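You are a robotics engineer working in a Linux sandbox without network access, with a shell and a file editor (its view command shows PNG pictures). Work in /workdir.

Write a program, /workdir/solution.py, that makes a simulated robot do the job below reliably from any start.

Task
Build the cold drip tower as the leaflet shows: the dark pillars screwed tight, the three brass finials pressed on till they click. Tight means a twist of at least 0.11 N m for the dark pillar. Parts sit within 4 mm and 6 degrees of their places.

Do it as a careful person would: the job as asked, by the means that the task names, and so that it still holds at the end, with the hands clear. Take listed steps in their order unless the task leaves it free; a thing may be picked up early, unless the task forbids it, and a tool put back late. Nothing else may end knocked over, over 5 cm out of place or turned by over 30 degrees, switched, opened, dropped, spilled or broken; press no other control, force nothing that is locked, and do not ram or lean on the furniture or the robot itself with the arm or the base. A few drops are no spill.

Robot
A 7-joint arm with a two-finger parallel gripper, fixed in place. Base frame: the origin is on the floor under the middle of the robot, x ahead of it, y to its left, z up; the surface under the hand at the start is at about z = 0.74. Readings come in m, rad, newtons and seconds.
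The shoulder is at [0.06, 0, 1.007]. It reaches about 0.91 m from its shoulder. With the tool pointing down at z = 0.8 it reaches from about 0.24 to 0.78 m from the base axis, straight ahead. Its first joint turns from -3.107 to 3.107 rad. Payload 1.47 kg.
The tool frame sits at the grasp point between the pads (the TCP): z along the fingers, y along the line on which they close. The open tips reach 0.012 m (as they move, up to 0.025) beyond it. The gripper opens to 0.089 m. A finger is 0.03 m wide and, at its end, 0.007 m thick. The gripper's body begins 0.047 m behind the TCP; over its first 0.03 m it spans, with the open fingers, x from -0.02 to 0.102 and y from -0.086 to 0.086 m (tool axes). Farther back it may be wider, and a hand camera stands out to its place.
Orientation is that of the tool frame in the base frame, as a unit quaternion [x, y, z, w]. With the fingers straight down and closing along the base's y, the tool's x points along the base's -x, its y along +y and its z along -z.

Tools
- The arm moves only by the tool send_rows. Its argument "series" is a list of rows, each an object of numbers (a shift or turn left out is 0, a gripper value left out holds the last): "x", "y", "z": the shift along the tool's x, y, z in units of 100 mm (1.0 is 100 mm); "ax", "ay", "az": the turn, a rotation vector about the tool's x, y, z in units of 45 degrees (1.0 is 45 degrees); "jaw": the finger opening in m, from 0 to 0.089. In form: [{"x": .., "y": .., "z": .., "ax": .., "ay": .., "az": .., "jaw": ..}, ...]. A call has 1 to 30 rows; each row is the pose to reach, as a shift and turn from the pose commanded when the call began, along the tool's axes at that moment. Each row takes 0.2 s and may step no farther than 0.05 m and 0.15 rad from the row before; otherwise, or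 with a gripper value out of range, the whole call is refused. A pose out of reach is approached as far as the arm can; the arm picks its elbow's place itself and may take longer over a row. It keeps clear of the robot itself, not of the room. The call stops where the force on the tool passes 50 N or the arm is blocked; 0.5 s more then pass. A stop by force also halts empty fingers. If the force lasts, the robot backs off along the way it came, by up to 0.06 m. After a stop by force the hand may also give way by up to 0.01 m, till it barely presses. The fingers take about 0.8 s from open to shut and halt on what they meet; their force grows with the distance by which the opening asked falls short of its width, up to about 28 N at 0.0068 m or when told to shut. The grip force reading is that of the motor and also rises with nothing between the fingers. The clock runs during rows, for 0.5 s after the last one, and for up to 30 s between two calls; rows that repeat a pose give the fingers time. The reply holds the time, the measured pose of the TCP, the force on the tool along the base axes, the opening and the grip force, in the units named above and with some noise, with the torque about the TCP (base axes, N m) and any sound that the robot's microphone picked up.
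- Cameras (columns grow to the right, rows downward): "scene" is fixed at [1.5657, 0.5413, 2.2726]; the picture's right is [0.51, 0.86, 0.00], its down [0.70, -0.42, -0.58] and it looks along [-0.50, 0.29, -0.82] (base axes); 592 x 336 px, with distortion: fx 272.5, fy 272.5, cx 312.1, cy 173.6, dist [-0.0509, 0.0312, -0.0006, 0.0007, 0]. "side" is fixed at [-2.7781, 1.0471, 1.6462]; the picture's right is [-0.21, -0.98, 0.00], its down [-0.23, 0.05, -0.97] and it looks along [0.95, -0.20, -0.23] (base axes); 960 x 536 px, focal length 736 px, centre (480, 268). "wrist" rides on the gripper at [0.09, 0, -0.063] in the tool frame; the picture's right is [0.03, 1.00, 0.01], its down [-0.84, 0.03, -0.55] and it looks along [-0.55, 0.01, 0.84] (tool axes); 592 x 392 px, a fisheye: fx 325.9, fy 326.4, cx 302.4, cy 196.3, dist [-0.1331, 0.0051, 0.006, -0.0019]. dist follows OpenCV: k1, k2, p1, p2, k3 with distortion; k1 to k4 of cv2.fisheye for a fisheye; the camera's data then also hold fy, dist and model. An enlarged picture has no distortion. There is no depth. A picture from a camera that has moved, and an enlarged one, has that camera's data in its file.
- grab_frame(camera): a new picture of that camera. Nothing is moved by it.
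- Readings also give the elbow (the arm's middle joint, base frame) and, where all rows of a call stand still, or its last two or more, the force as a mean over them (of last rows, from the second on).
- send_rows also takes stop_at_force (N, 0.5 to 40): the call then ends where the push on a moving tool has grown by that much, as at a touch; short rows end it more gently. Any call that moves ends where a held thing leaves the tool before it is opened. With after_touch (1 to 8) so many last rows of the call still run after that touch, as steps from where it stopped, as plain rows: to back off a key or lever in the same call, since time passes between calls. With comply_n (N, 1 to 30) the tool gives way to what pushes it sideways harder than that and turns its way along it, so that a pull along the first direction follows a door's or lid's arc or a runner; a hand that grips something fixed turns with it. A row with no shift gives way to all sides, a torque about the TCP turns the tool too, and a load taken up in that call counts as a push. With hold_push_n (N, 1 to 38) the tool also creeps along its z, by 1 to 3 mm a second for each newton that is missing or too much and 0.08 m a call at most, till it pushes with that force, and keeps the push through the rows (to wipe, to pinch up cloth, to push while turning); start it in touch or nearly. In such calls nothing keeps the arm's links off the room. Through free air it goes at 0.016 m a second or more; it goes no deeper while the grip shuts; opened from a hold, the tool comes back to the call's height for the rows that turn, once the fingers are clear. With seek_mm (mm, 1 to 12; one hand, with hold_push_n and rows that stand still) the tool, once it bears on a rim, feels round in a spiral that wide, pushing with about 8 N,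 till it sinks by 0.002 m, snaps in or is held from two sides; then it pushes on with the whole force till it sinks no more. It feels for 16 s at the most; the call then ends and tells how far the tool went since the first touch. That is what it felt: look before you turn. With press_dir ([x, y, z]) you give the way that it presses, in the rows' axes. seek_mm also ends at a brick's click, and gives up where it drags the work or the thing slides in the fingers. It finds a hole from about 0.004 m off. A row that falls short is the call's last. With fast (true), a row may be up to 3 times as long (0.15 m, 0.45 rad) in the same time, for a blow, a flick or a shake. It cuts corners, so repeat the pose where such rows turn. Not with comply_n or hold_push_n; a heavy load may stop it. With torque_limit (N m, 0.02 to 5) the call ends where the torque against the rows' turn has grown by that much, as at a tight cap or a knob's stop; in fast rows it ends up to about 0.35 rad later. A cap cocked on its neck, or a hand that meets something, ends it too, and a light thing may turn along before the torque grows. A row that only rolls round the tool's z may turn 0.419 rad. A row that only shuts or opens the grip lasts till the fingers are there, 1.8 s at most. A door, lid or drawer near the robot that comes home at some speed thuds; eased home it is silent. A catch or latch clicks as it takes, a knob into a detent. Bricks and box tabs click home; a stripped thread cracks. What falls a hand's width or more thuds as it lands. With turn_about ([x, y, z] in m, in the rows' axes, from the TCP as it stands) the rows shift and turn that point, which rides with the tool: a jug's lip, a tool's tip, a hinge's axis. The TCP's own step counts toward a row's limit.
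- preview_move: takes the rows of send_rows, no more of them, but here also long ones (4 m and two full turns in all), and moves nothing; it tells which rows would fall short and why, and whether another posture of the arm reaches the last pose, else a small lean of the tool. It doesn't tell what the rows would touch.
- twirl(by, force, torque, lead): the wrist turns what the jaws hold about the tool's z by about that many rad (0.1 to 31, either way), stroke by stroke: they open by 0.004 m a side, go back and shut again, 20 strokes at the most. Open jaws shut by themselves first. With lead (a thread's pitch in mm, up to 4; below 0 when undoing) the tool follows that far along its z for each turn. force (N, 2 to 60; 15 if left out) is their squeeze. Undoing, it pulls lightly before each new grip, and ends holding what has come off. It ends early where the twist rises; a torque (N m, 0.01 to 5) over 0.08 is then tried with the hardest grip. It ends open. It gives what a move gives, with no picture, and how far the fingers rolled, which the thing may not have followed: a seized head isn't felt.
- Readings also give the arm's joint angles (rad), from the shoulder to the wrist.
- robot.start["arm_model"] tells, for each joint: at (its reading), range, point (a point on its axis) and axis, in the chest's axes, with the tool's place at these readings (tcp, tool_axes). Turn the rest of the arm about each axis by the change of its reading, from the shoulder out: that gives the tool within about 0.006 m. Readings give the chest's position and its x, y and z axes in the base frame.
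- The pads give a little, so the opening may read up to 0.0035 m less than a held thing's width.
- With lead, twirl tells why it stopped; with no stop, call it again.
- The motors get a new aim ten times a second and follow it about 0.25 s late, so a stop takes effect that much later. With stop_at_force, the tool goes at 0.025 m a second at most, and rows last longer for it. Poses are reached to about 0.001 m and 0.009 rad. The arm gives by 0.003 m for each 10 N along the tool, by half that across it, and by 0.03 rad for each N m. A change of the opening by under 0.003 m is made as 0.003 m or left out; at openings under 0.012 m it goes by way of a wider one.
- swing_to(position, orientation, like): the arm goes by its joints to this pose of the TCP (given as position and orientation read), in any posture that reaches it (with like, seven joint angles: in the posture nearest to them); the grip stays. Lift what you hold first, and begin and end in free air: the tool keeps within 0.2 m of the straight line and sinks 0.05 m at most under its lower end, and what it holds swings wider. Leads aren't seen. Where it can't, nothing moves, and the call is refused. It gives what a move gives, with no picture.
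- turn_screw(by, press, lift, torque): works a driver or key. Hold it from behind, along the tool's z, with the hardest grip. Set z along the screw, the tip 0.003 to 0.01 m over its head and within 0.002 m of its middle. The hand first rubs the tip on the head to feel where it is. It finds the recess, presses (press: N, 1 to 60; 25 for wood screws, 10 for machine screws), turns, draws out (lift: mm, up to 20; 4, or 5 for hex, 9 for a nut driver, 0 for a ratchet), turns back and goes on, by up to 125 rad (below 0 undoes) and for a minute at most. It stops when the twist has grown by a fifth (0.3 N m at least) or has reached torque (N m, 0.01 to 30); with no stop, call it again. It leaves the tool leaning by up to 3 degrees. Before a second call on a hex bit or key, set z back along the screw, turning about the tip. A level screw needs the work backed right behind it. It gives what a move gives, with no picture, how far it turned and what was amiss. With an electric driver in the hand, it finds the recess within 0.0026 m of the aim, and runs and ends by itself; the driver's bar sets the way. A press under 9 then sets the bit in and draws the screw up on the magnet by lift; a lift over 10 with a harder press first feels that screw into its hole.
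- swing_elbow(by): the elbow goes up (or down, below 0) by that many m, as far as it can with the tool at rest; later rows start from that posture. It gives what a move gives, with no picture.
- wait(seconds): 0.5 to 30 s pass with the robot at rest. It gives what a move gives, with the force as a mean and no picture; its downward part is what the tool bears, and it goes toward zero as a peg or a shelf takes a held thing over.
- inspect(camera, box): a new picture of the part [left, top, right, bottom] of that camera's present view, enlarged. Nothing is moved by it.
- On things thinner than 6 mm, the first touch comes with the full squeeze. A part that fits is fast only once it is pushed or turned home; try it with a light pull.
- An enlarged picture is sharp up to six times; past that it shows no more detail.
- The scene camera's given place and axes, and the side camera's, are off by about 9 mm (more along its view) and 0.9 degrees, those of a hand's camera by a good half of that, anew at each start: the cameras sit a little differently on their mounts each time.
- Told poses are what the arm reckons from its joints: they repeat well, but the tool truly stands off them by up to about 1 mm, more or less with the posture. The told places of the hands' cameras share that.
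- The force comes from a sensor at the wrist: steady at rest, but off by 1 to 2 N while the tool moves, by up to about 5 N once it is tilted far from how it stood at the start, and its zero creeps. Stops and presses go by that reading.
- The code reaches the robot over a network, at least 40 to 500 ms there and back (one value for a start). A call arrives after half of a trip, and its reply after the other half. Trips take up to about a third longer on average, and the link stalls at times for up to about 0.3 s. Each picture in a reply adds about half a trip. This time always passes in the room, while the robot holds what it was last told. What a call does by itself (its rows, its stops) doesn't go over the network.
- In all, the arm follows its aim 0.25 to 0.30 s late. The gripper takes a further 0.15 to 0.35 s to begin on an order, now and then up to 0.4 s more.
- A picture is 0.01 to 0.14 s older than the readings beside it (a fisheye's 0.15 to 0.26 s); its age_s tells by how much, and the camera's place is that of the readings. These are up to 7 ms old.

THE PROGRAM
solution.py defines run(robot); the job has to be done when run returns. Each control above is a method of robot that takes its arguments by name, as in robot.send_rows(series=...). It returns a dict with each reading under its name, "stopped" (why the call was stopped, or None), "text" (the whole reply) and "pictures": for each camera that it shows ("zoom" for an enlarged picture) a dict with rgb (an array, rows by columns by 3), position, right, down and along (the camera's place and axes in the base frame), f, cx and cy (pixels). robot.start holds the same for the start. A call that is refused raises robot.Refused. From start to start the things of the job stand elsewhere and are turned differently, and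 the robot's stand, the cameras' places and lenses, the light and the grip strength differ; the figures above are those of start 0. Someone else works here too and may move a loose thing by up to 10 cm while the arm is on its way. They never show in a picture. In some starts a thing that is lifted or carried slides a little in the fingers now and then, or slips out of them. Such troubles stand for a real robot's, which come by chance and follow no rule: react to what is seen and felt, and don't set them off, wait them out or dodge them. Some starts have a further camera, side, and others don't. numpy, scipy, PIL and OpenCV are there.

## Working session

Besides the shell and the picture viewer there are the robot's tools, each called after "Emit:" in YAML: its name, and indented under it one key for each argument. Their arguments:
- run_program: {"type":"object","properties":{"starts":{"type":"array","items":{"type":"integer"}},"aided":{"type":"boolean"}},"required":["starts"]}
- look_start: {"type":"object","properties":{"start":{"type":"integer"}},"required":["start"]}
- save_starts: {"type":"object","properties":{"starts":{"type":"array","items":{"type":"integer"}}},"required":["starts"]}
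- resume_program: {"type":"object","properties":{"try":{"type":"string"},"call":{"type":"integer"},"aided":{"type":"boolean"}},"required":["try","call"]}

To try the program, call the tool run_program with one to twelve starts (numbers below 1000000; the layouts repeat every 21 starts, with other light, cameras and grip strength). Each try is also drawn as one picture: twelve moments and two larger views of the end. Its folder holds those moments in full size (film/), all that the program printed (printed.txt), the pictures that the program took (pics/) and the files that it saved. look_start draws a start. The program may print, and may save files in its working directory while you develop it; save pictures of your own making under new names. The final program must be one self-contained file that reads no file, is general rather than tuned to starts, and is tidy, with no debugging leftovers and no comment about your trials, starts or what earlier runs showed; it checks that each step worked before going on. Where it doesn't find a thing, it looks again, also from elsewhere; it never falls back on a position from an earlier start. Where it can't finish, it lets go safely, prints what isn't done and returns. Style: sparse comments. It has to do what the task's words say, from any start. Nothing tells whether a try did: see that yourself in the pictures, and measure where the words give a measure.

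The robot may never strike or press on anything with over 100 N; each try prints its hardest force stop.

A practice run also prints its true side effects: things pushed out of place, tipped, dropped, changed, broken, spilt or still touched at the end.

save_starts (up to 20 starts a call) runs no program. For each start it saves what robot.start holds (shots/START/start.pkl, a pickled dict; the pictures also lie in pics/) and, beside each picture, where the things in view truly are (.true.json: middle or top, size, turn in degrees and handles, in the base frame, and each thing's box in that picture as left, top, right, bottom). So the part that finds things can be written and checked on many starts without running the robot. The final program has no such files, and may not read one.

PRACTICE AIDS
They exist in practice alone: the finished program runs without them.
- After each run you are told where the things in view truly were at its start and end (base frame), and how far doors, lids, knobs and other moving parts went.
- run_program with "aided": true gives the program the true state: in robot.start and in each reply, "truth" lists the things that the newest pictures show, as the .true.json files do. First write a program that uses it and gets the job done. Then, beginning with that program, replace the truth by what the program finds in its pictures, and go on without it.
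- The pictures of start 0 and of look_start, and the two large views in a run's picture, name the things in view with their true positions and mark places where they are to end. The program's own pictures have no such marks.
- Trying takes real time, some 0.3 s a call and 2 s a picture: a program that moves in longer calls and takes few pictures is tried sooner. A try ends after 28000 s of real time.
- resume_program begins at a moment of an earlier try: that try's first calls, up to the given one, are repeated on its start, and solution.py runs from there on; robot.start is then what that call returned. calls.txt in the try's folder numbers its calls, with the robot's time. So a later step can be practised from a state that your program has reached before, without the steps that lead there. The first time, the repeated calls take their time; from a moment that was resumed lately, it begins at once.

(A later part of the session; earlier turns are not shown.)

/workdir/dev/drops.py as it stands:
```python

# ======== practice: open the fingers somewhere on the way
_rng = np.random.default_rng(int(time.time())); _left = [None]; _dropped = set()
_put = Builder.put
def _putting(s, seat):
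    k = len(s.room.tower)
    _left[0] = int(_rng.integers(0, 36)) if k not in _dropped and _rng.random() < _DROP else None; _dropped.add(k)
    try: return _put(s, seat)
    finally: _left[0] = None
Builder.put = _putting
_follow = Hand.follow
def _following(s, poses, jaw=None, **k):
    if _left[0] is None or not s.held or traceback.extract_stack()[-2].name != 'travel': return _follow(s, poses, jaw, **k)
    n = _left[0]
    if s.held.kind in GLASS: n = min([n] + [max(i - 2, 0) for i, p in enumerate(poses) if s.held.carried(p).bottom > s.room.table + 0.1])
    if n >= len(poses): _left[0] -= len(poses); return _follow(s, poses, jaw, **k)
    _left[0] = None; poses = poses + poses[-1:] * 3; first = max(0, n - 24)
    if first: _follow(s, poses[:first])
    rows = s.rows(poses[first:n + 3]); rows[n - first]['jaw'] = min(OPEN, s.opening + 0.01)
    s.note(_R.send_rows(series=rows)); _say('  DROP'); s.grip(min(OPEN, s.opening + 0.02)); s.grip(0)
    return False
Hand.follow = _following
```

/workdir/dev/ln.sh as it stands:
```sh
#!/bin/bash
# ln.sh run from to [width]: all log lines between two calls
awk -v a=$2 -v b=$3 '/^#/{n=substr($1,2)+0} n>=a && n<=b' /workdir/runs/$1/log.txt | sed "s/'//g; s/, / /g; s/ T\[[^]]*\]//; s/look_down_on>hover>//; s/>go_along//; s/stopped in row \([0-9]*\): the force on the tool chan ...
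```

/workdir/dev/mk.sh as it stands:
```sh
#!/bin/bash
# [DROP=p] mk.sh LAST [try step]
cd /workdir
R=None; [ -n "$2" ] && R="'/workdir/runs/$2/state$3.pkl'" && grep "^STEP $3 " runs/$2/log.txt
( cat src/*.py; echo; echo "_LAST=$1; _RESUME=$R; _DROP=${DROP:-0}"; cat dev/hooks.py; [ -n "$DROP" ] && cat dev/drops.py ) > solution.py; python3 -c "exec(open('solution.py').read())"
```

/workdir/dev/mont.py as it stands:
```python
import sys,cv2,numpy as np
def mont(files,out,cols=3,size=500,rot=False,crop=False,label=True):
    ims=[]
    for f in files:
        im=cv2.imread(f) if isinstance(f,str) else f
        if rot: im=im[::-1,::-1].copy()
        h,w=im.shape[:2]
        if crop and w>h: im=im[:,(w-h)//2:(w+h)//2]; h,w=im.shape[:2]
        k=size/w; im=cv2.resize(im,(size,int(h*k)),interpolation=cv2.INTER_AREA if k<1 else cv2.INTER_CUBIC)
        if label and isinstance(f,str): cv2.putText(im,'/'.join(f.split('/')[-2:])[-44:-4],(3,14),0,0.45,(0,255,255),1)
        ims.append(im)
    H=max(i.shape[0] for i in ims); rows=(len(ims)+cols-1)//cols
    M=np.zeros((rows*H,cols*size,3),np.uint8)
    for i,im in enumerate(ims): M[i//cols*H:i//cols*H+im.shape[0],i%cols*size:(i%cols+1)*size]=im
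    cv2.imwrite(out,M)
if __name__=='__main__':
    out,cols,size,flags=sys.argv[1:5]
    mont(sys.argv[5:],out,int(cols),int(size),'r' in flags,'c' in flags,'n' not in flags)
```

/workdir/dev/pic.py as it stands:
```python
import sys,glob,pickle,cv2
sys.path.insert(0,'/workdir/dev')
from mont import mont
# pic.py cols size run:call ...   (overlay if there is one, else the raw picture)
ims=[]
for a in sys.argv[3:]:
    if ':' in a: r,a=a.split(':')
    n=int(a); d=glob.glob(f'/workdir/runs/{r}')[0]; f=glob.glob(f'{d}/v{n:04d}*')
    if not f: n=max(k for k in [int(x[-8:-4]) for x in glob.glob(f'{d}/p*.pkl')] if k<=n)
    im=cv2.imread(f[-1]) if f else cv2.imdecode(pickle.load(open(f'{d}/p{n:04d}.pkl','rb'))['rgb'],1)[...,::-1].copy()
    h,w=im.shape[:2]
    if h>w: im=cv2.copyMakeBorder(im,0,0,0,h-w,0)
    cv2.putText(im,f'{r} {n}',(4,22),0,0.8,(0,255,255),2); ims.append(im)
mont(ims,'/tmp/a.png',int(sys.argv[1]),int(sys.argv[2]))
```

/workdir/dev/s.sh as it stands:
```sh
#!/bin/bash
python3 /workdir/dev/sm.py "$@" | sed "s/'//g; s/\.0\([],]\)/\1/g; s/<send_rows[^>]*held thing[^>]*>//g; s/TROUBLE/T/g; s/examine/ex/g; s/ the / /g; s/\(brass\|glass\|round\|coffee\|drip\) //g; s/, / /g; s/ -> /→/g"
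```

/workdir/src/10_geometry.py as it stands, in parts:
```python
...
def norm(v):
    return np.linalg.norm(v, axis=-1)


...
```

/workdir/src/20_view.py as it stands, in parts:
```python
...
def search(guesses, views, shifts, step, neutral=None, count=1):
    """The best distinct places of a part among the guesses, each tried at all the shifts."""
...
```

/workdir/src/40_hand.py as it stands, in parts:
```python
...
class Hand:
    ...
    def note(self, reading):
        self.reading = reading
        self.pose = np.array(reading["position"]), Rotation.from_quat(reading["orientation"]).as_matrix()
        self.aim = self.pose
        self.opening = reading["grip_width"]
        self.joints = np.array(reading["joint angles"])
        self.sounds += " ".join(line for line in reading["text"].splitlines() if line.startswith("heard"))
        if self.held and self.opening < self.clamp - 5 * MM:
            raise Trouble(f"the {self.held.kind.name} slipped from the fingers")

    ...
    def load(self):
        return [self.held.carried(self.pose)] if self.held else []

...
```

```bash
cd /workdir && dev/s.sh 030 | cut -c1-2500; DROP=0.4 dev/mk.sh 20
```

```text
030_start14 s1.0514 stock s1.0504 |1dar 0.0 <T 75 finial had to be laid anew> 4.1 tw15.4! |2dar 3.6 tw15.4! |3dar 3.6 tw15.4! |4car 0.9 |5she 1.1 |6tub 0.1 |7bas cNone <ex 223 basket (0.78 [683,-237,773] 0)→None [(0.35 [590,-225,753] 67)]> <T 223 there is no basket where one seemed to be> <ex 247 basket (0.8 [691,-333,774] 1)→(0.88 [690,-333,774] 0)> -0.1 |8pal 0.2 |9pal 0.2 |10pal 0.4 |11she 0.6 |12fin 4.1 snap@20 |13fin m407she:F0.0/0.0 <T 407 tower is not where it was> m417she:F0.64/0.0 2.4 snap@20 |14fin 2.6 snap@20 |15cup 1.0 |16glo 0.9 |17cov 0.3 <END 539> 
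```

Emit:
run_program:
  starts: [1,16,20]
  aided: true

```text
start 1: the program ran to its end; ended at 2450 s after 992 calls; force stops 0; side effects: none; picture: runs/031_start1/film.png
truly, at the start (base frame, m): tower base middle [0.53, 0.183, 0.757], turned -60.0 degrees; glass carafe middle [0.133, 0.48, 0.784], turned -32.0 degrees; round shelf middle [0.243, 0.317, 0.76], turned 31.0 degrees; round shelf middle [0.418, 0.419, 0.76], turned -3.0 degrees; glass tube middle [0.647, -0.223, 0.781], turned 143.0 degrees; coffee basket middle [0.373, 0.145, 0.773], turned 145.0 degrees; pale pillar middle [0.633, 0.113, 0.83], turned -120.0 degrees; pale pillar middle [0.694, 0.063, 0.83], turned -136.0 degrees; pale pillar middle [0.734, 0.047, 0.83], turned -155.0 degrees; brass drip cup middle [0.801, -0.016, 0.787], turned 4.0 degrees; glass globe middle [0.472, 0.009, 0.789], turned -123.0 degrees; globe cover middle [0.202, 0.631, 0.756], turned -104.0 degrees; dark pillar middle [0.622, 0.049, 0.816], turned -76.0 degrees; dark pillar middle [0.672, 0.022, 0.816], turned -66.0 degrees; dark pillar middle [0.721, -0.004, 0.816], turned 14.0 degrees; pillar board middle [0.722, 0.027, 0.768], turned -29.0 degrees
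truly, at the end (base frame, m): tower base middle [0.53, 0.183, 0.757], turned -61.0 degrees; glass carafe middle [0.531, 0.183, 0.81], turned -7.0 degrees; round shelf middle [0.53, 0.183, 0.873], turned -61.0 degrees; round shelf middle [0.531, 0.183, 1.005], turned -61.0 degrees; glass tube middle [0.531, 0.183, 0.907], turned -176.0 degrees; coffee basket middle [0.532, 0.183, 0.923], turned 95.0 degrees; pale pillar middle [0.584, 0.213, 0.949], turned -132.0 degrees; pale pillar middle [0.53, 0.121, 0.949], turned -106.0 degrees; pale pillar middle [0.477, 0.215, 0.949], turned -147.0 degrees; brass drip cup middle [0.532, 0.183, 1.001], turned 24.0 degrees; glass globe middle [0.532, 0.183, 1.061], turned -104.0 degrees; globe cover middle [0.533, 0.183, 1.117], turned -165.0 degrees; dark pillar middle [0.584, 0.213, 0.824], turned 168.0 degrees; dark pillar middle [0.476, 0.215, 0.824], turned 161.0 degrees; dark pillar middle [0.529, 0.121, 0.824], turned -87.0 degrees; brass finial middle [0.584, 0.213, 1.021], turned -149.0 degrees
The tower is built.

start 16: the program ran to its end; ended at 1488 s after 574 calls; force stops 0; side effects: none; picture: runs/031_start16/film.png
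truly, at the start (base frame, m): tower base middle [0.362, -0.252, 0.759], turned -8.0 degrees; glass carafe middle [0.238, -0.53, 0.786], turned 55.0 degrees; round shelf middle [0.34, -0.03, 0.762], turned 118.0 degrees; round shelf middle [0.537, -0.036, 0.762], turned -49.0 degrees; glass tube middle [0.201, -0.421, 0.783], turned -30.0 degrees; coffee basket middle [0.528, -0.411, 0.776], turned -163.0 degrees; pale pillar middle [0.46, -0.509, 0.834], turned 17.0 degrees; pale pillar middle [0.465, -0.544, 0.834], turned -125.0 degrees; pale pillar middle [0.425, -0.609, 0.834], turned 130.0 degrees; brass drip cup middle [0.4, -0.666, 0.789], turned -66.0 degrees; glass globe middle [0.525, 0.127, 0.791], turned 175.0 degrees; globe cover middle [0.347, 0.194, 0.758], turned -2.0 degrees; dark pillar middle [0.419, -0.473, 0.819], turned 122.0 degrees; dark pillar middle [0.405, -0.529, 0.819], turned -127.0 degrees; dark pillar middle [0.391, -0.584, 0.819], turned 137.0 degrees; brass finial middle [0.568, -0.197, 0.751], turned 131.0 degrees
truly, at the end (base frame, m): tower base middle [0.36, -0.25, 0.759], turned -8.0 degrees; glass carafe middle [0.238, -0.53, 0.786], turned 55.0 degrees; round shelf middle [0.34, -0.03, 0.762], turned 118.0 degrees; round shelf middle [0.537, -0.036, 0.762], turned -49.0 degrees; glass tube middle [0.201, -0.421, 0.783], turned -30.0 degrees; coffee basket middle [0.528, -0.411, 0.776], turned -163.0 degrees; pale pillar middle [0.46, -0.509, 0.834], turned 17.0 degrees; pale pillar middle [0.465, -0.544, 0.834], turned -125.0 degrees; pale pillar middle [0.425, -0.609, 0.834], turned 130.0 degrees; brass drip cup middle [0.4, -0.666, 0.789], turned -66.0 degrees; glass globe middle [0.525, 0.127, 0.791], turned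 175.0 degrees; globe cover middle [0.347, 0.194, 0.758], turned -2.0 degrees; dark pillar middle [0.369, -0.187, 0.827], turned 122.0 degrees; dark pillar middle [0.302, -0.274, 0.827], turned -149.0 degrees; dark pillar middle [0.09, -0.197, 0.056], turned -134.0 degrees; brass finial middle [0.568, -0.197, 0.751], turned 131.0 degrees
Stopped: no dark pillar is to be seen. Not done: dark pillar, glass carafe, round shelf, glass tube, coffee basket, pale pillar, pale pillar, pale pillar, round shelf, brass finial, brass finial, brass finial, brass drip cup, glass globe, globe cover.

start 20: the program ran to its end; ended at 687 s after 336 calls; force stops 0; side effects: none; picture: runs/031_start20/film.png
truly, at the start (base frame, m): tower base middle [0.441, 0.316, 0.748], turned 25.0 degrees; glass carafe middle [0.412, 0.06, 0.775], turned -60.0 degrees; round shelf middle [0.174, 0.398, 0.751], turned 169.0 degrees; round shelf middle [0.319, 0.526, 0.751], turned -3.0 degrees; glass tube middle [0.004, 0.596, 0.772], turned -13.0 degrees; coffee basket middle [0.524, -0.067, 0.765], turned -51.0 degrees; pale pillar middle [0.593, 0.19, 0.822], turned -16.0 degrees; pale pillar middle [0.624, 0.148, 0.822], turned -77.0 degrees; pale pillar middle [0.694, 0.083, 0.822], turned 91.0 degrees; brass drip cup middle [0.723, 0.022, 0.778], turned -118.0 degrees; glass globe middle [0.304, 0.182, 0.78], turned 47.0 degrees; globe cover middle [0.26, 0.632, 0.747], turned -51.0 degrees; dark pillar middle [0.558, 0.121, 0.808], turned 67.0 degrees; dark pillar middle [0.602, 0.085, 0.808], turned -149.0 degrees; dark pillar middle [0.646, 0.049, 0.808], turned 43.0 degrees; brass finial middle [0.526, 0.466, 0.74], turned -32.0 degrees
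truly, at the end (base frame, m): tower base middle [0.441, 0.316, 0.748], turned 25.0 degrees; glass carafe middle [0.362, 0.012, 0.775], turned -18.0 degrees; round shelf middle [0.174, 0.398, 0.751], turned 169.0 degrees; round shelf middle [0.319, 0.526, 0.751], turned -3.0 degrees; glass tube middle [0.004, 0.596, 0.772], turned -13.0 degrees; coffee basket middle [0.524, -0.067, 0.765], turned -51.0 degrees; pale pillar middle [0.592, 0.189, 0.822], turned -12.0 degrees; pale pillar middle [0.413, 0.058, 0.741], turned 91.0 degrees; pale pillar middle [0.694, 0.083, 0.822], turned 91.0 degrees; brass drip cup middle [0.723, 0.022, 0.778], turned -118.0 degrees; glass globe middle [0.304, 0.182, 0.78], turned 47.0 degrees; globe cover middle [0.26, 0.632, 0.747], turned -51.0 degrees; dark pillar middle [0.558, 0.121, 0.808], turned 67.0 degrees; dark pillar middle [0.589, 0.105, 0.808], turned -138.0 degrees; dark pillar middle [0.646, 0.049, 0.808], turned 43.0 degrees; brass finial middle [0.526, 0.466, 0.74], turned -32.0 degrees
Stopped: the hand met something in its way. Not done: dark pillar, dark pillar, dark pillar, glass carafe, round shelf, glass tube, coffee basket, pale pillar, pale pillar, pale pillar, round shelf, brass finial, brass finial, brass finial, brass drip cup, glass globe, globe cover.
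```

```bash
cd /workdir && dev/s.sh 031 | cut -c1-4200; grep -c DROP runs/031*/log.txt
```

```text
031_start1 s0.9408 stock s0.9413 |1dar 3.5 tw19.0 tw1.5! |2dar <DROP> <T 98 dark pillar slipped from fingers> <SLIP 98 dark h 78 d 62 w 0> <ex 123 dark (0.51 [497,227,805] 118)→(0.8 [502,228,777] 90)> <grasp 125 dark lean 0.15 pitch 1.72 w 20> 0.6 <T 140 dark pillar had to be laid anew> <ex 155 dark (0 [562,-108,751] 89)→(0.87 [562,-109,752] 89)> <grasp 155 dark lean 0.00 pitch 1.57 w 20> m167bas:T0.58/1.6 3.3 tw17.6 tw2.2! |3dar <DROP> <T 204 dark pillar slipped from fingers> <SLIP 204 dark h 99 d 62 w 0> <ex 229 dark (0.67 [530,121,831] 0)→(0.79 [530,121,829] 0)> <ex 237 dark (0.79 [530,121,829] 0)→(0.78 [530,121,829] 0)> tw17.8 tw2.2! |4car <DROP> <T 264 carafe slipped from fingers> <SLIP 264 carafe h 66 d 100 w 0> <ex 289 carafe (0.43 [545,188,766] 81)→None [(0.4 [541,177,784] 39)]> <ex 297 carafe (0.42 [402,226,772] 103)→(0.67 [403,226,773] 105)> <grasp 300 carafe lean 0.15 pitch 1.98 w 42> 1.1 <T 315 carafe had to be laid anew> <ex 330 carafe (0 [223,475,775] 90)→(0.74 [225,470,774] 91)> <grasp 330 carafe lean 0.00 pitch 1.60 w 42> <T 338 place of carafe is out of reach> -0.6 <ex 362 carafe (0 [223,474,785] 0)→(0.84 [225,474,785] 0)> 1.5 |5she 1.7 |6tub 9.8 11.7 11.5 0.8 |7bas 0.6 |8pal 0.3 |9pal <DROP> <T 491 pale pillar slipped from fingers> <SLIP 491 pale h 119 d 125 w 0> <ex 519 pale (0.58 [636,113,812] 179)→(0.83 [636,113,831] 0)> 1.1 |10pal thud@#551 <DROP> <T 553 pale pillar slipped from fingers> <SLIP 553 pale h 258 d 64 w 0> <ex 580 pale (0.67 [598,379,755] 92)→(0.83 [598,379,752] 90)> <grasp 582 pale lean 0.15 pitch 1.72 w 20> m596she:T0.59/2.0 -0.6 |11she m609pal:T0.96/3.6 1.1 |12fin thud@#642 <DROP> <T 644 finial slipped from fingers> <SLIP 644 finial h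 284 d 242 w 0> <ex 670 finial (0.53 [224,305,750] 85)→(0 [224,307,750] 85)> <ex 678 finial (0 [224,307,750] 85)→(0 [224,307,750] 85)> <T 683 finial cannot be gripped where it is> cNone <ex 703 finial (0 [254,303,750] 85)→(0 [267,296,750] 85)> -0.2 snap@20 |13fin -1.7 snap@28 |14fin thud@#778 <DROP> <T 780 finial slipped from fingers> <SLIP 780 finial h 334 d 153 w 0> <ex 813 finial (0.53 [645,310,753] 0)→(0 [644,312,750] 85)> <ex 828 finial (0 [644,312,750] 85)→(0 [644,311,751] 85)> <T 835 finial cannot be gripped where it is> <ex 854 finial (0 [616,321,751] 85)→(0 [600,323,750] 85)> <T 860 finial cannot be gripped where it is> <ex 879 finial (0 [572,334,750] 85)→(0 [558,345,750] 85)> <grasp 879 finial lean 0.30 pitch -1.80 w 18> m898she:F0.82/0.0 0.8 snap@20 |15cup 1.2 |16glo 1.0 |17cov 0.9 <END 992> 

031_start16 s0.9577 stock s0.9588 |1dar 3.5 tw19.2 tw0.2! |2dar <DROP> thud@#94 <T 95 dark pillar slipped from fingers> <SLIP 95 dark h 67 d 63 w 0> <ex 120 dark (0.34 [382,-77,811] 0)→None [(0.27 [372,-19,767] 90)]> <ex 128 dark (0.32 [363,-177,759] 110)→None [(0.55 [370,-189,815] 178)]> <ex 136 dark (0.3 [387,-48,821] 0)→None [(0.28 [366,-7,765] 91)]> <ex 144 dark (0 [411,-251,845] 0)→None [(0.27 [359,-204,775] 99)]> <ex 152 dark (0 [336,-207,845] 0)→None [(0.45 [370,-189,817] 179)]> <ex 160 dark (0 [336,-294,845] 0)→None [(0.25 [372,-298,771] 100)]> <ex 193 dark (0.37 [377,-186,818] 8)→None [(0.45 [371,-189,811] 179)]> <ex 201 dark (0.28 [417,-298,811] 167)→None [(0.29 [349,-296,766] 95)]> <ex 209 dark (0 [411,-251,845] 0)→None [(0.28 [374,-202,778] 99)]> <ex 217 dark (0 [336,-207,845] 0)→None [(0.45 [370,-189,817] 179)]> <ex 225 dark (0 [336,-294,845] 0)→None [(0.25 [348,-323,770] 125)]> 4.1 tw19.4 tw0.2! |3dar <ex 287 dark (0 [411,-250,845] 0)→None [(0.27 [374,-202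,779] 100)]> <ex 295 dark (0 [336,-207,845] 0)→None [(0.54 [369,-188,817] 179)]> <ex 303 dark (0 [336,-294,845] 0)→None [(0.27 [352,-296,768] 93)]> <ex 360 dark (0.41 [385,-538,766] 91)→None [(0.36 [391,-506,761] 93)]> <ex 369 dark (0.36 [373,-201,776] 98)→None [(0.5 [367,-189,820] 178)]> <ex 377 dark (0.29 [412,-312,795] 150)→None [(0.28 [355,-324,772] 111)]> <ex 385 dark (0.28 [286,-263,796] 177)→None [(0.21 [288,-291,769] 109)]> <ex 393 dark (0 [411,-250,845] 0)→None [(0.27 [373,-202,778] 99)]> <ex 401 dark (0 [336,-207,845] 0)→None [(0.51 [368,-189,818] 178)]> <ex 409 dark (0 [336,-294,845] 0)→None [(0.26 [352,-296,770] 94)]> <ex 448 dark (0 [411,-250,845] 0)→None [(0.27 [393,-211,822] 143)]> <ex 456 dark (0 [336,-207,845] 0)→None [(0.5 [369,-189,817] 179)]> <ex 464 dark (0 [336,-294,845] 0)→None [(0.26 [352,-296,767] 94)]> <ex 533 dark (0.36 [357,-208,816] 152)→None [(0.53 [369,-188,815] 179)]> <ex 541 dark (0.28 [295,-189,776] 133)→None [(0.28 [337,-180,774] 119)]> <ex 549 dark (0.26 [369,-189,809] 178)→None [(0.5 [370,-188,812] 177)]> <ex 557 dark (0 [411,-250,845] 0)→None [(0.27 [363,-204,774] 100)]> <ex 565 dark (0 [336,-207,845] 0)→None [(0.53 [369,-188,816] 179)]> <ex 573 dark (0 [336,-294,845] 0)→None [(0.27 [352,-296,770] 94)]> <END 574> 

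031_start20 s0.9652 stock s0.9596 |1dar <DROP> <T 73 dark pillar slipped from fingers> <SLIP 73 dark h 86 d 289 w 0> <ex 98 dark (0.74 [614,110,808] 27)→(0.88 [615,111,808] 27)> <ex 106 dark (0.88 [615,111,808] 27)→(0.83 [615,111,807] 28)> <T 112 dark pillar cannot be gripped where it is> cNone <ex 130 dark (0.83 [587,103,807] 28)→None [(0.75 [557,121,809] 0)]> <T 130 there is no dark pillar where one seemed to be> <ex 155 dark (0.66 [790,240,742] 92)→(0.79 [789,239,744] 90)> <ex 164 dark (0.79 [789,239,744] 90)→(0.78 [789,239,743] 91)> <T 170 dark pillar cannot be gripped where it is> cNone <ex 189 dark (0.78 [763,226,743] 91)→(0.78 [761,230,743] 90)> <T 192 hand was held up: arm falls short> <ex 209 dark (0.78 [761,230,743] 90)→(0.75 [761,230,744] 91)> <T 215 dark pillar cannot be gripped where it is> cNone <ex 233 dark (0.75 [734,216,744] 91)→(0.77 [723,208,744] 90)> <grasp 233 dark lean 0.00 pitch 1.59 w 20> m244bas:T0.65/3.2 <T 245 hand met something in its way> h247:0.78/7.6 m257bas:F0.48/0.0 <T 258 hand met something in its way> m268bas:T0.52/3.4 <T 269 hand met something in its way> h275:0.68/0.4 1.5 m284bas:T0.98/2.3 <grasp 287 dark lean 0.00 pitch 1.57 w 20> m298bas:T0.53/3.9 <T 299 hand met something in its way> h308:0.81/11.5 m309bas:F0.43/0.0 <T 310 hand met something in its way> 10.8 8.2 7.1 -1.8 <END 336> 

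runs/031_start1/log.txt:7
runs/031_start16/log.txt:1
runs/031_start20/log.txt:1
```

```bash
cd /workdir && for d in runs/0{11,20,21,24,25,26,27,28,29,30}_*; do [ -f $d/log.txt ] || continue; echo "$(basename $d) steps $(grep -c ^STEP $d/log.txt) $(grep -E 'SLIP|slipped' $d/log.txt | sed 's/from the fingers//; s/TROUBLE//' | tr -s ' \n' ' ' | cut -c1-200) $(python3 - $d <<'E'
import sys,re
for l in open(sys.argv[1]+'/log.txt'):
    m=re.match(r'\s+held (\d+) (\w+) ([\d.]+) foot moved (\[.*?\])',l)
    if m and sum(x*x for x in eval(m[4]))>16: print('slide',m[1],m[2],m[4],end=' ')
E
)"; done
```

```text
020_start15 steps 3  102 the dark pillar slipped  slide 288 dark [32.7,-0.1,0.3] slide 293 dark [31.4,-0.3,-15.4] slide 298 dark [27.7,-0.3,-22.9] slide 303 dark [18.2,0.3,-26.2] 
020_start18 steps 0  
020_start2 steps 4  
020_start9 steps 0  
021_start15 steps 14  196 the round shelf slipped 398 the brass finial slipped  
021_start18 steps 3  125 the dark pillar slipped  slide 251 dark [-8.6,-0.5,-18.3] slide 280 dark [-28.7,-0.6,-11.1] 
021_start2 steps 4  176 the glass carafe slipped  
021_start9 steps 10  slide 335 pale [-5.1,0.1,11.7] 
024_start2 steps 16  
024_start30 steps 16  
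024_start9 steps 16  
025_start3 steps 17  
025_start9 steps 15  500 the brass drip cup slipped SLIP 500 cup h 53 d 320 w 35  
026_start15 steps 15  424 the brass drip cup slipped SLIP 424 cup h 101 d 362 w 14 466 the brass drip cup slipped SLIP 466 cup h 60 d 330 w 42  slide 504 cup [-38.8,-0.3,17.2] slide 536 cup [-0.5,0.0,31.3] 
026_start18 steps 17  328 the round shelf slipped SLIP 328 shelf h 80 d 182 w 24  
026_start2 steps 2  93 the dark pillar slipped SLIP 93 dark h 52 d 67 w 8 96 the dark pillar slipped SLIP 96 dark h 129 d 67 w 0  slide 95 dark [-0.9,-0.1,29.1] 
026_start4 steps 17  308 the round shelf slipped SLIP 308 shelf h 349 d 196 w 14  
028_start10 steps 17  509 the glass globe slipped SLIP 509 globe h 60 d 194 w 0  slide 132 carafe [0.1,0.1,8.7] 
028_start11 steps 17  
028_start12 steps 17  405 the brass finial slipped SLIP 405 finial h 39 d 370 w 0 525 the globe cover slipped SLIP 525 cover h 30 d 407 w 0  
028_start14 steps 14  slide 372 finial [19.2,-0.5,-3.5] 
028_start5 steps 17  
028_start8 steps 17  slide 70 dark [-0.9,0.7,15.5] slide 228 pale [1.0,0.2,16.4] 
029_start13 steps 17  
029_start14 steps 13  
029_start17 steps 17  
029_start19 steps 17  445 the brass drip cup slipped SLIP 445 cup h 50 d 374 w 37  
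029_start7 steps 17  167 the round shelf slipped SLIP 167 shelf h 46 d 342 w 54 378 the brass finial slipped SLIP 378 finial h 316 d 177 w 0  slide 332 pale [2.1,-0.3,22.0] 
030_start14 steps 17  
```

View /workdir/runs/031_start20/film.png

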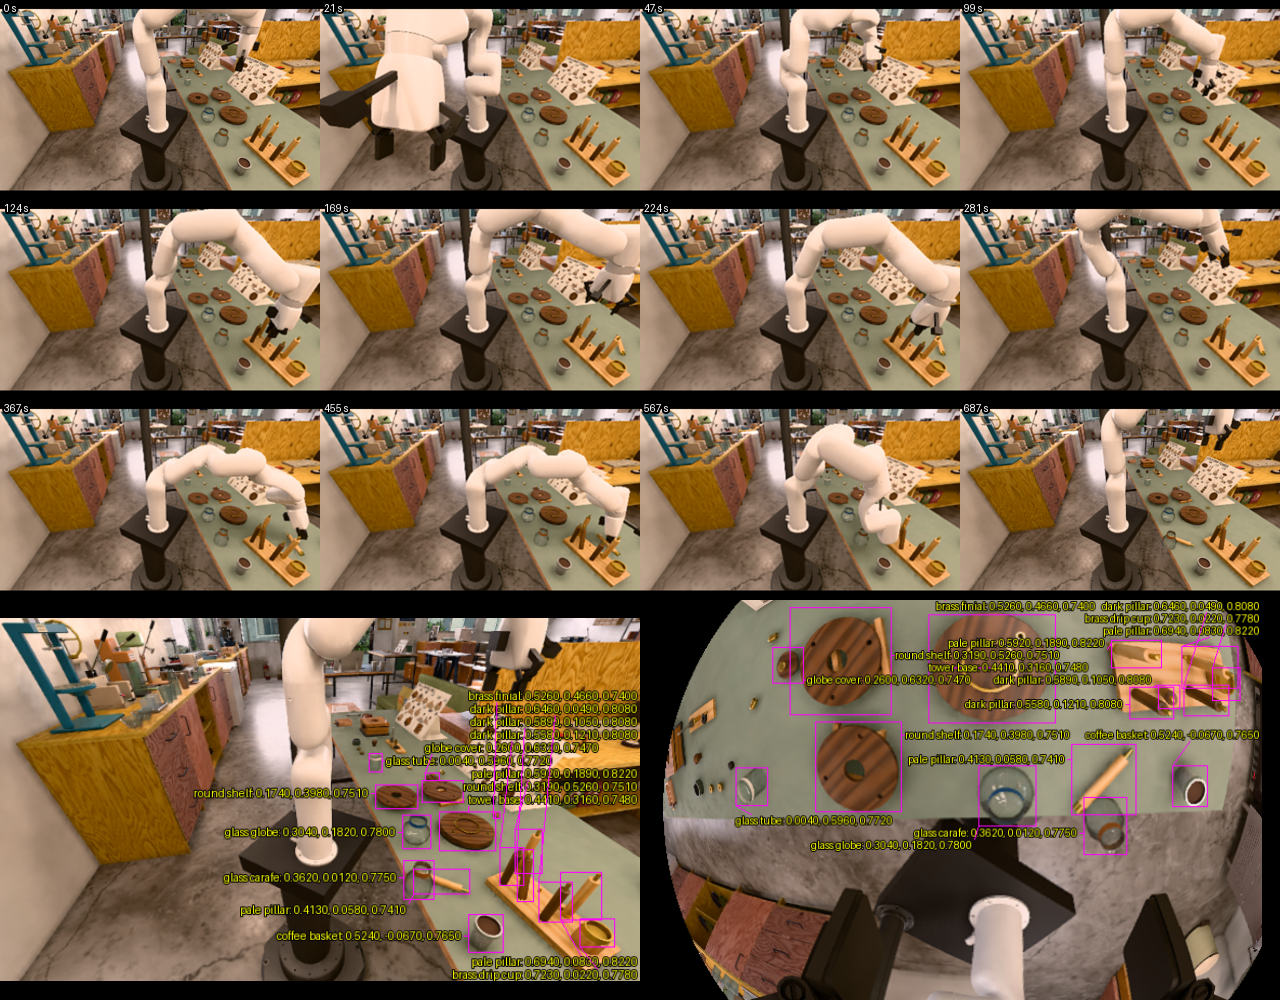

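```bash
cd /workdir && dev/ln.sh 031_start20 107 112 200; dev/ln.sh 031_start20 238 246 200;  dev/ln.sh 031_start20 270 280 170; dev/ln.sh 031_start20 310 336 170 | grep -v settle; python3 dev/pic.py 4 330 031_start20:106 130 155 243 244 247 257 275
```

```text
#107 211s fetch>pick>draw_out>hover>travel>grip 2  p[615.9,138.8,999.8] F[-0.3,0.2,-0.4] w0.0 q[0.3,0.3,-0.0,1.6,-0.1,1.2,-2.2] 
#108 216s fetch>pick>draw_out>hover>travel>swing swing_to  p[627.4,114.1,964.8] F[-0.2,0.1,-0.4] w0.0 q[0.2,0.4,-0.0,1.6,0.0,1.2,1.6] 
#109 218s fetch>pick>draw_out>hover>travel 1  p[627.5,113.9,925.7] F[-0.1,-0.2,-0.6] w0.0 q[0.2,0.4,-0.0,1.6,0.0,1.1,1.6] 
#110 224s fetch>pick>draw_out>feel 29 {2} p[628.3,114.4,874.7] F[-0.3,0.1,0.3] w0.0 q[0.2,0.5,-0.0,1.7,0.0,1.0,1.6] touch29
#111 228s fetch>pick>draw_out>feel 14 {8} p[580.2,100.8,877.6] F[-0.5,0.6,4.2] w0.0 q[0.2,0.3,-0.0,1.9,0.0,0.9,1.6] 
#112 230s fetch>pick>draw_out 4  p[579.5,100.9,893.5] F[-0.3,0.2,-0.4] w0.0 q[0.2,0.3,-0.0,1.9,0.0,1.0,1.6] 
  TROUBLE 112 the dark pillar cannot be gripped where it is
#238 503s fetch>pick>grasp>grip 2  p[704.3,234.2,760.1] F[-0.2,0.1,-0.9] w19.2 q[0.3,1.0,0.0,1.1,-0.0,1.0,-1.8] 
#239 505s fetch>pick>feel 8 {8} p[704.5,234.5,790.5] F[-0.3,-0.2,-1.6] w19.2 q[0.3,1.0,0.0,1.1,-0.0,1.1,-1.8] 
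#240 510s put>bring>hover>travel 21  p[526.3,253.7,825.6] F[-0.3,0.0,-1.5] w19.2 q[0.8,0.4,-0.3,2.0,0.2,0.8,0.1] 
#241 518s put>bring>hover>travel 30  p[406.3,234.5,1001.6] F[0.6,0.0,-1.2] w19.2 q[1.3,0.0,-0.1,2.4,-1.3,1.6,2.2] 
#242 520s put>bring>hover>travel 10  p[388.2,269.1,898.1] F[0.6,0.1,-1.3] w19.2 q[1.4,0.4,-0.1,2.5,-1.5,1.6,2.8] 
  held 243 dark 0.78 foot moved [0.2,0.4,0.1] turned [-0.0,0.008,0.0]
  measure 244 base True 0.65 [438.1,317.7,731.8] moved [-3.2,2.5,0.0] axis [0.0,0.0] spin -126.0
#245 523s put>lower>settle 9 {5} p[386.0,272.3,866.9] F[0.5,-0.2,0.0] w19.2 q[1.4,0.5,-0.1,2.4,-1.5,1.6,2.9] touch9
  TROUBLE 245 the hand met something in its way
#246 524s recover>still_holding>grip 2  p[386.0,272.2,867.0] F[0.5,-0.1,-0.6] w19.2 q[1.4,0.5,-0.1,2.4,-1.5,1.6,2.9] 
  held 247 dark 0.78 foot moved [-0.9,-0.3,7.6] turned [-0.0,0.055,-0.0]
#270 568s recover>still_holding>grip 2  p[410.7,244.4,868.1] F[-0.4,-0.2,-1.3] w19.2 q[-0.1,0.6,0.2,2.2,1.2,1.6,-2.7] 
  held 271 dark 0.97 foot moved [-0.1,0.0,-0.3] turned [-0.0,0.001,-0.0]
#272 572s recover>lay_down>bring>hover>travel 13  p[444.0,54.2,872.6] F[-0.2,-0.1,-2.4] w19.2 q[-0.4,0.5,-0.1,2.3,1.2,1.7,-2.8] 
#273 578s recover>lay_down>bring>hover>travel 30  p[444.4,54.6,888.7] F[-0.7,0.1,-1.4] w19.2 q[0.0,-0.1,0.1,2.4,0.0,0.9,0.1] 
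#274 580s recover>lay_down>bring>hover>travel 6  p[443.8,54.9,808.4] F[-0.7,0.5,-1.2] w19.2 q[0.0,0.0,0.1,2.5,0.0,0.6,0.1] 
  held 275 dark 0.68 foot moved [0.4,0.1,0.4] turned [-0.0,0.002,0.0]
#276 584s recover>lay_down>lower>settle 9 {5} p[443.6,55.1,772.6] F[-0.4,0.2,-1.3] w19.2 q[0.0,0.1,0.1,2.5,-0.0,0.5,0.2] 
#277 586s recover>lay_down>lower>feel 11 {4} p[443.9,55.2,760.9] F[-1.0,-0.1,0.2] w19.2 q[0.0,0.2,0.1,2.5,-0.0,0.5,0.2] touch8
  lowered 277 True [0.2,0.5,1.5] F [-1.0,-0.1,0.2]
#278 587s recover>lay_down>release>grip 2  p[444.0,55.3,760.9] F[-0.7,-0.0,-0.4] w31.3 q[0.0,0.2,0.1,2.5,-0.0,0.5,0.2] 
#279 589s recover>lay_down>release 4  p[443.9,54.9,780.6] F[-0.3,0.2,-0.8] w31.3 q[0.0,0.1,0.1,2.5,-0.0,0.6,0.1] 
#280 590s recover>check_tower>go>travel 4  p[443.2,55.0,910.6] F[-0.2,0.2,-1.1] w31.3 q[0.0,-0.2,0.1,2.4,0.0,1.0,0.1] 
  TROUBLE 310 the hand met something in its way
#311 648s stand_clear>still_holding>grip 2  p[404.9,246.9,867.6] F[-0.1,-0.6,-1.8] w19.2 q[-0.2,0.5,0.2,2.4,1.5,1.6,-2.9] stops so far: 1
#312 652s stand_clear>lay_down>bring>hover>travel 12  p[529.9,234.9,950.0] F[0.1,-0.7,-1.8] w19.2 q[-0.2,0.3,0.2,2.4,2.0,1.4,-2.8] stops so far: 1
#313 654s stand_clear>lay_down>bring>hover>travel 4  p[529.9,234.7,1049.3] F[0.2,-0.3,-1.9] w19.2 q[-0.2,-0.0,0.2,2.5,2.0,1.4,-2.5] stops so far: 1
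#314 656s tand_clear>lay_down>bring>hover>travel>swing swing_to  p[440.1,237.8,981.2] F[-0.1,-0.1,-1.8] w19.2 q[-0.2,-0.1,0.3,2.4,1.4,1.2,-1.6] stops so far: 1
#315 658s tand_clear>lay_down>bring>hover>travel>swing swing_to  p[412.1,156.1,940.2] F[0.0,0.4,-1.8] w19.2 q[0.0,-0.2,0.1,2.4,0.7,1.1,-0.7] stops so far: 1
#316 659s tand_clear>lay_down>bring>hover>travel>swing swing_to  p[447.0,56.1,969.0] F[-0.4,0.0,-1.3] w19.2 q[0.1,-0.4,0.0,2.4,-0.0,1.0,0.1] stops so far: 1
#317 661s stand_clear>lay_down>bring>hover>travel 7  p[447.0,56.0,809.4] F[-0.3,-0.5,-0.8] w19.2 q[0.1,-0.0,0.0,2.6,-0.0,0.4,0.2] stops so far: 1
  held 318 dark 0.8 foot moved [0.1,-0.1,0.2] turned [-0.0,0.004,0.0]
#320 666s stand_clear>lay_down>lower>feel 12 {4} p[447.9,56.2,770.3] F[0.0,-0.2,-1.3] w19.2 q[0.1,0.1,0.0,2.6,-0.1,0.3,0.2] stops so far: 1 touch4
  lowered 320 True [0.6,0.1,10.8] F [0.0,-0.2,-1.3]
  held 321 dark 0.88 foot moved [0.5,0.4,-0.1] turned [-0.0,-0.002,-0.0]
#322 667s stand_clear>lay_down>lower 3  p[447.7,56.1,782.7] F[-0.4,-0.5,-1.3] w19.2 q[0.1,0.1,0.0,2.6,-0.0,0.3,0.2] stops so far: 1
#325 671s stand_clear>lay_down>lower>feel 12 {4} p[448.8,56.8,767.8] F[-0.3,-0.2,-1.0] w19.2 q[0.1,0.1,0.0,2.6,-0.0,0.3,0.2] stops so far: 1 touch5
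  lowered 325 True [2.0,0.4,8.2] F [-0.3,-0.2,-1.0]
  held 326 dark 0.86 foot moved [0.2,0.0,-0.1] turned [-0.0,-0.001,0.0]
#327 672s stand_clear>lay_down>lower 3  p[448.4,56.7,783.1] F[-0.5,-0.2,-1.6] w19.2 q[0.1,0.1,0.0,2.6,-0.1,0.3,0.2] stops so far: 1
#329 675s stand_clear>lay_down>lower>feel 12 {4} p[446.5,58.3,766.7] F[-0.2,-0.5,-1.2] w19.2 q[0.1,0.1,0.0,2.6,-0.1,0.3,0.2] stops so far: 1 touch6
  lowered 329 True [-0.0,1.8,7.1] F [-0.2,-0.5,-1.2]
#330 678s stand_clear>lay_down>lower>feel 9 {8} p[447.6,57.8,757.8] F[-0.5,-0.3,-0.4] w19.2 q[0.1,0.2,0.0,2.6,-0.1,0.2,0.2] stops so far: 1 touch9
  lowered 330 True [1.1,1.3,-1.8] F [-0.5,-0.3,-0.4]
#331 679s stand_clear>lay_down>release>grip 2  p[447.6,57.8,757.8] F[-0.2,-0.2,-0.6] w31.3 q[0.1,0.2,0.0,2.6,-0.1,0.2,0.2] stops so far: 1
#332 680s stand_clear>lay_down>release 4  p[447.6,58.1,777.8] F[-0.1,-0.2,-0.6] w31.3 q[0.1,0.1,0.0,2.6,-0.1,0.3,0.2] stops so far: 1
#333 682s stand_clear>hover>travel 4  p[448.1,57.0,907.1] F[-0.6,-0.3,-0.4] w31.3 q[0.1,-0.3,0.0,2.5,-0.0,0.8,0.2] stops so far: 1
#334 684s stand_clear>hover>travel>grip 2  p[448.6,57.1,907.3] F[-0.4,-0.2,-0.5] w88.8 q[0.1,-0.3,0.0,2.5,-0.0,0.8,0.2] stops so far: 1
#335 686s stand_clear>hover>travel>swing swing_to  p[477.4,175.2,1044.8] F[-0.2,-0.5,-0.3] w88.8 q[0.4,-0.1,0.0,2.0,-0.0,1.2,0.1] stops so far: 1
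#336 687s stand_clear>hover>travel>swing swing_to  p[418.3,272.4,1181.6] F[-0.8,0.0,-1.0] w88.8 q[0.5,-0.0,0.2,1.4,0.0,1.7,-0.0] stops so far: 1
END 336
```

View /tmp/a.png

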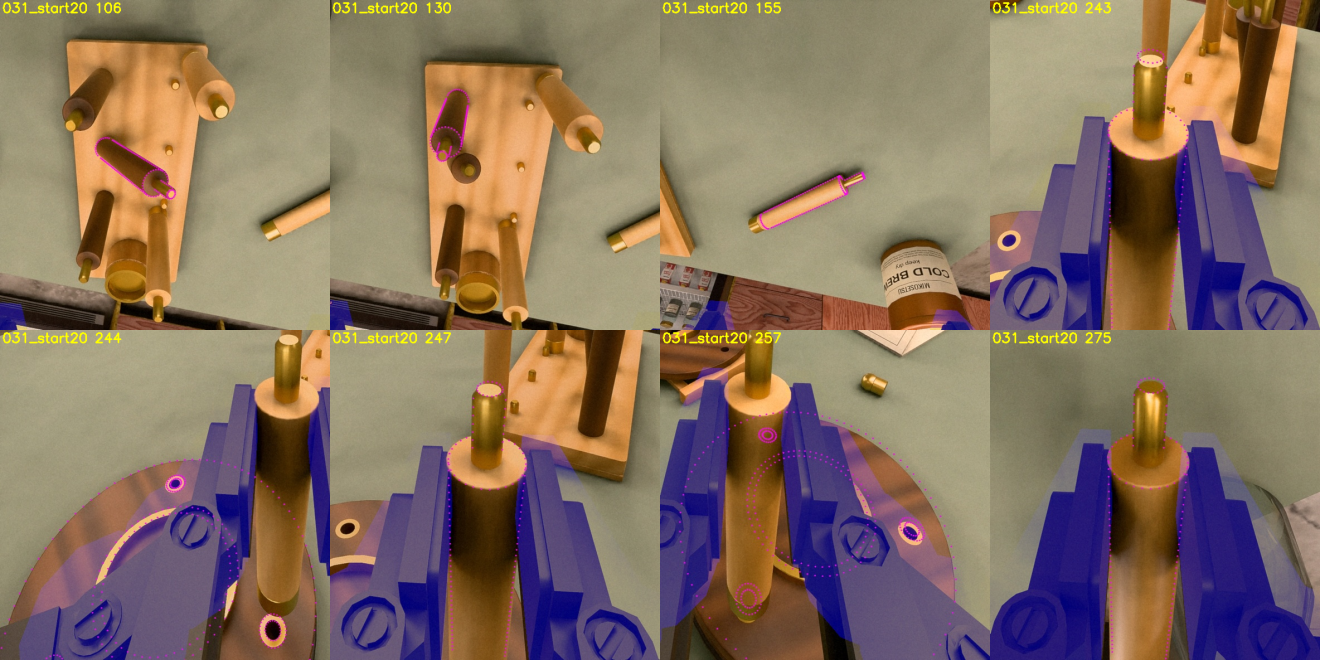

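```bash
cd /workdir && grep -h stock runs/031_start20/log.txt; cat > dev/t_stock.py <<'E'
# compare every run's stock with the true places
import glob,re,json,numpy as np
for f in sorted(glob.glob('/workdir/runs/0[2-9][0-9]_*/log.txt')):
    L=[l for l in open(f) if l.startswith('  stock')]
    if not L: continue
    s=int(re.search(r'start(\d+)',f)[1])%21; T=[]
    for g in glob.glob(f'/workdir/shots/{s}/pics/*.true.json')+glob.glob(f'/workdir/shots/{s+21}/pics/*.true.json'):
        d=json.load(open(g)); T+=d if isinstance(d,list) else d['things']
    S=eval(L[0][8:]); bad=[x for x in S if x[0]!='finial' and min([np.linalg.norm(np.array(eval(x[2]))-np.array(t['centre'][:2])*1e3) for t in T if x[0] in t['name'].split()[0 if 'pillar' in t['name'] else -1]]+[999])>12]
    print(f.split('/')[3],len(S),'min',min((x[1],x[0]) for x in S),'glass',[x[1] for x in S if x[0] in('carafe','tube','globe')],'fin',[x[1] for x in S if x[0]=='finial'],'BAD' if bad else '',bad or '')
E
python3 dev/t_stock.py
```

```text
  stock [('shelf', 0.67, '[175.0,395.0]'), ('shelf', 0.66, '[318.0,523.0]'), ('basket', 0.64, '[521.0,-68.0]'), ('cover', 0.61, '[260.0,629.0]'), ('globe', 0.47, '[300.0,177.0]'), ('carafe', 0.37, '[933.0,302.0]'), ('tube', 0.49, '[6.0,596.0]'), ('dark', 0.56, '[602.0,84.0]'), ('dark', 0.56, '[646.0,49.0]'), ('dark', 0.51, '[557.0,119.0]'), ('cup', 0.52, '[721.0,19.0]'), ('pale', 0.49, '[593.0,189.0]'), ('pale', 0.49, '[694.0,82.0]'), ('pale', 0.34, '[624.0,147.0]'), ('finial', 0.58, '[147.0,682.0]'), ('finial', 0.58, '[-122.0,733.0]'), ('finial', 0.48, '[525.0,463.0]')]
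020_start15 17 min (0.59, 'pale') glass [0.66, 0.84, 0.59] fin [0.77, 0.73, 0.71]  
020_start18 17 min (0.36, 'pale') glass [0.77, 0.55, 0.58] fin [0.68, 0.66, 0.64]  
020_start2 17 min (0.4, 'pale') glass [0.68, 0.55, 0.5] fin [0.62, 0.58, 0.52]  
020_start9 17 min (0.55, 'pale') glass [0.72, 0.67, 0.6] fin [0.77, 0.69, 0.6]  
021_start15 17 min (0.58, 'cup') glass [0.66, 0.85, 0.59] fin [0.76, 0.72, 0.7]  
021_start18 17 min (0.36, 'pale') glass [0.76, 0.59, 0.56] fin [0.69, 0.67, 0.65]  
021_start2 17 min (0.38, 'pale') glass [0.69, 0.54, 0.48] fin [0.61, 0.57, 0.52]  
021_start9 17 min (0.39, 'pale') glass [0.71, 0.64, 0.59] fin [0.76, 0.63, 0.59]  
022_start15 17 min (0.57, 'pale') glass [0.66, 0.78, 0.57] fin [0.81, 0.75, 0.75]  
023_start15 17 min (0.5, 'pale') glass [0.62, 0.79, 0.57] fin [0.81, 0.77, 0.65]  
024_start2 17 min (0.39, 'pale') glass [0.7, 0.53, 0.48] fin [0.66, 0.61, 0.55]  
024_start30 17 min (0.39, 'cup') glass [0.68, 0.45, 0.54] fin [0.77, 0.75, 0.75] BAD [('cup', 0.39, '[722.0,139.0]')]
024_start9 17 min (0.34, 'pale') glass [0.71, 0.62, 0.58] fin [0.65, 0.63, 0.61]  
025_start3 17 min (0.46, 'pale') glass [0.54, 0.5, 0.55] fin [0.62, 0.62, 0.53]  
025_start9 17 min (0.56, 'pale') glass [0.65, 0.65, 0.58] fin [0.71, 0.7, 0.63]  
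026_start15 17 min (0.58, 'pale') glass [0.6, 0.81, 0.58] fin [0.79, 0.77, 0.68]  
026_start18 17 min (0.42, 'carafe') glass [0.65, 0.42, 0.52] fin [0.64, 0.64, 0.58]  
026_start2 17 min (0.38, 'pale') glass [0.62, 0.51, 0.5] fin [0.62, 0.59, 0.51]  
026_start4 17 min (0.49, 'tube') glass [0.73, 0.68, 0.49] fin [0.77, 0.76, 0.75]  
028_start10 17 min (0.46, 'pale') glass [0.63, 0.63, 0.49] fin [0.82, 0.81, 0.81]  
028_start11 17 min (0.42, 'pale') glass [0.69, 0.64, 0.48] fin [0.76, 0.71, 0.69]  
028_start12 17 min (0.52, 'pale') glass [0.61, 0.65, 0.58] fin [0.83, 0.82, 0.82]  
028_start14 17 min (0.57, 'tube') glass [0.69, 0.74, 0.57] fin [0.87, 0.82, 0.81]  
028_start5 17 min (0.46, 'tube') glass [0.67, 0.69, 0.46] fin [0.84, 0.84, 0.65]  
028_start8 17 min (0.47, 'tube') glass [0.56, 0.66, 0.47] fin [0.8, 0.78, 0.77]  
029_start13 17 min (0.45, 'carafe') glass [0.68, 0.45, 0.52] fin [0.77, 0.75, 0.7]  
029_start14 17 min (0.57, 'tube') glass [0.67, 0.74, 0.57] fin [0.84, 0.82, 0.8]  
029_start17 17 min (0.45, 'pale') glass [0.63, 0.55, 0.52] fin [0.76, 0.73, 0.69]  
029_start19 17 min (0.4, 'pale') glass [0.64, 0.69, 0.56] fin [0.7, 0.64, 0.63]  
029_start7 17 min (0.41, 'carafe') glass [0.59, 0.41, 0.57] fin [0.72, 0.71, 0.69]  
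030_start14 17 min (0.53, 'tube') glass [0.69, 0.73, 0.53] fin [0.84, 0.84, 0.82]  
031_start1 17 min (0.35, 'pale') glass [0.7, 0.43, 0.56] fin [0.63, 0.63, 0.38]  
031_start16 16 min (0.4, 'pale') glass [0.64, 0.45] fin [0.74, 0.69, 0.6]  
031_start20 17 min (0.34, 'pale') glass [0.47, 0.37, 0.49] fin [0.58, 0.58, 0.48] BAD [('carafe', 0.37, '[933.0,302.0]')]
```

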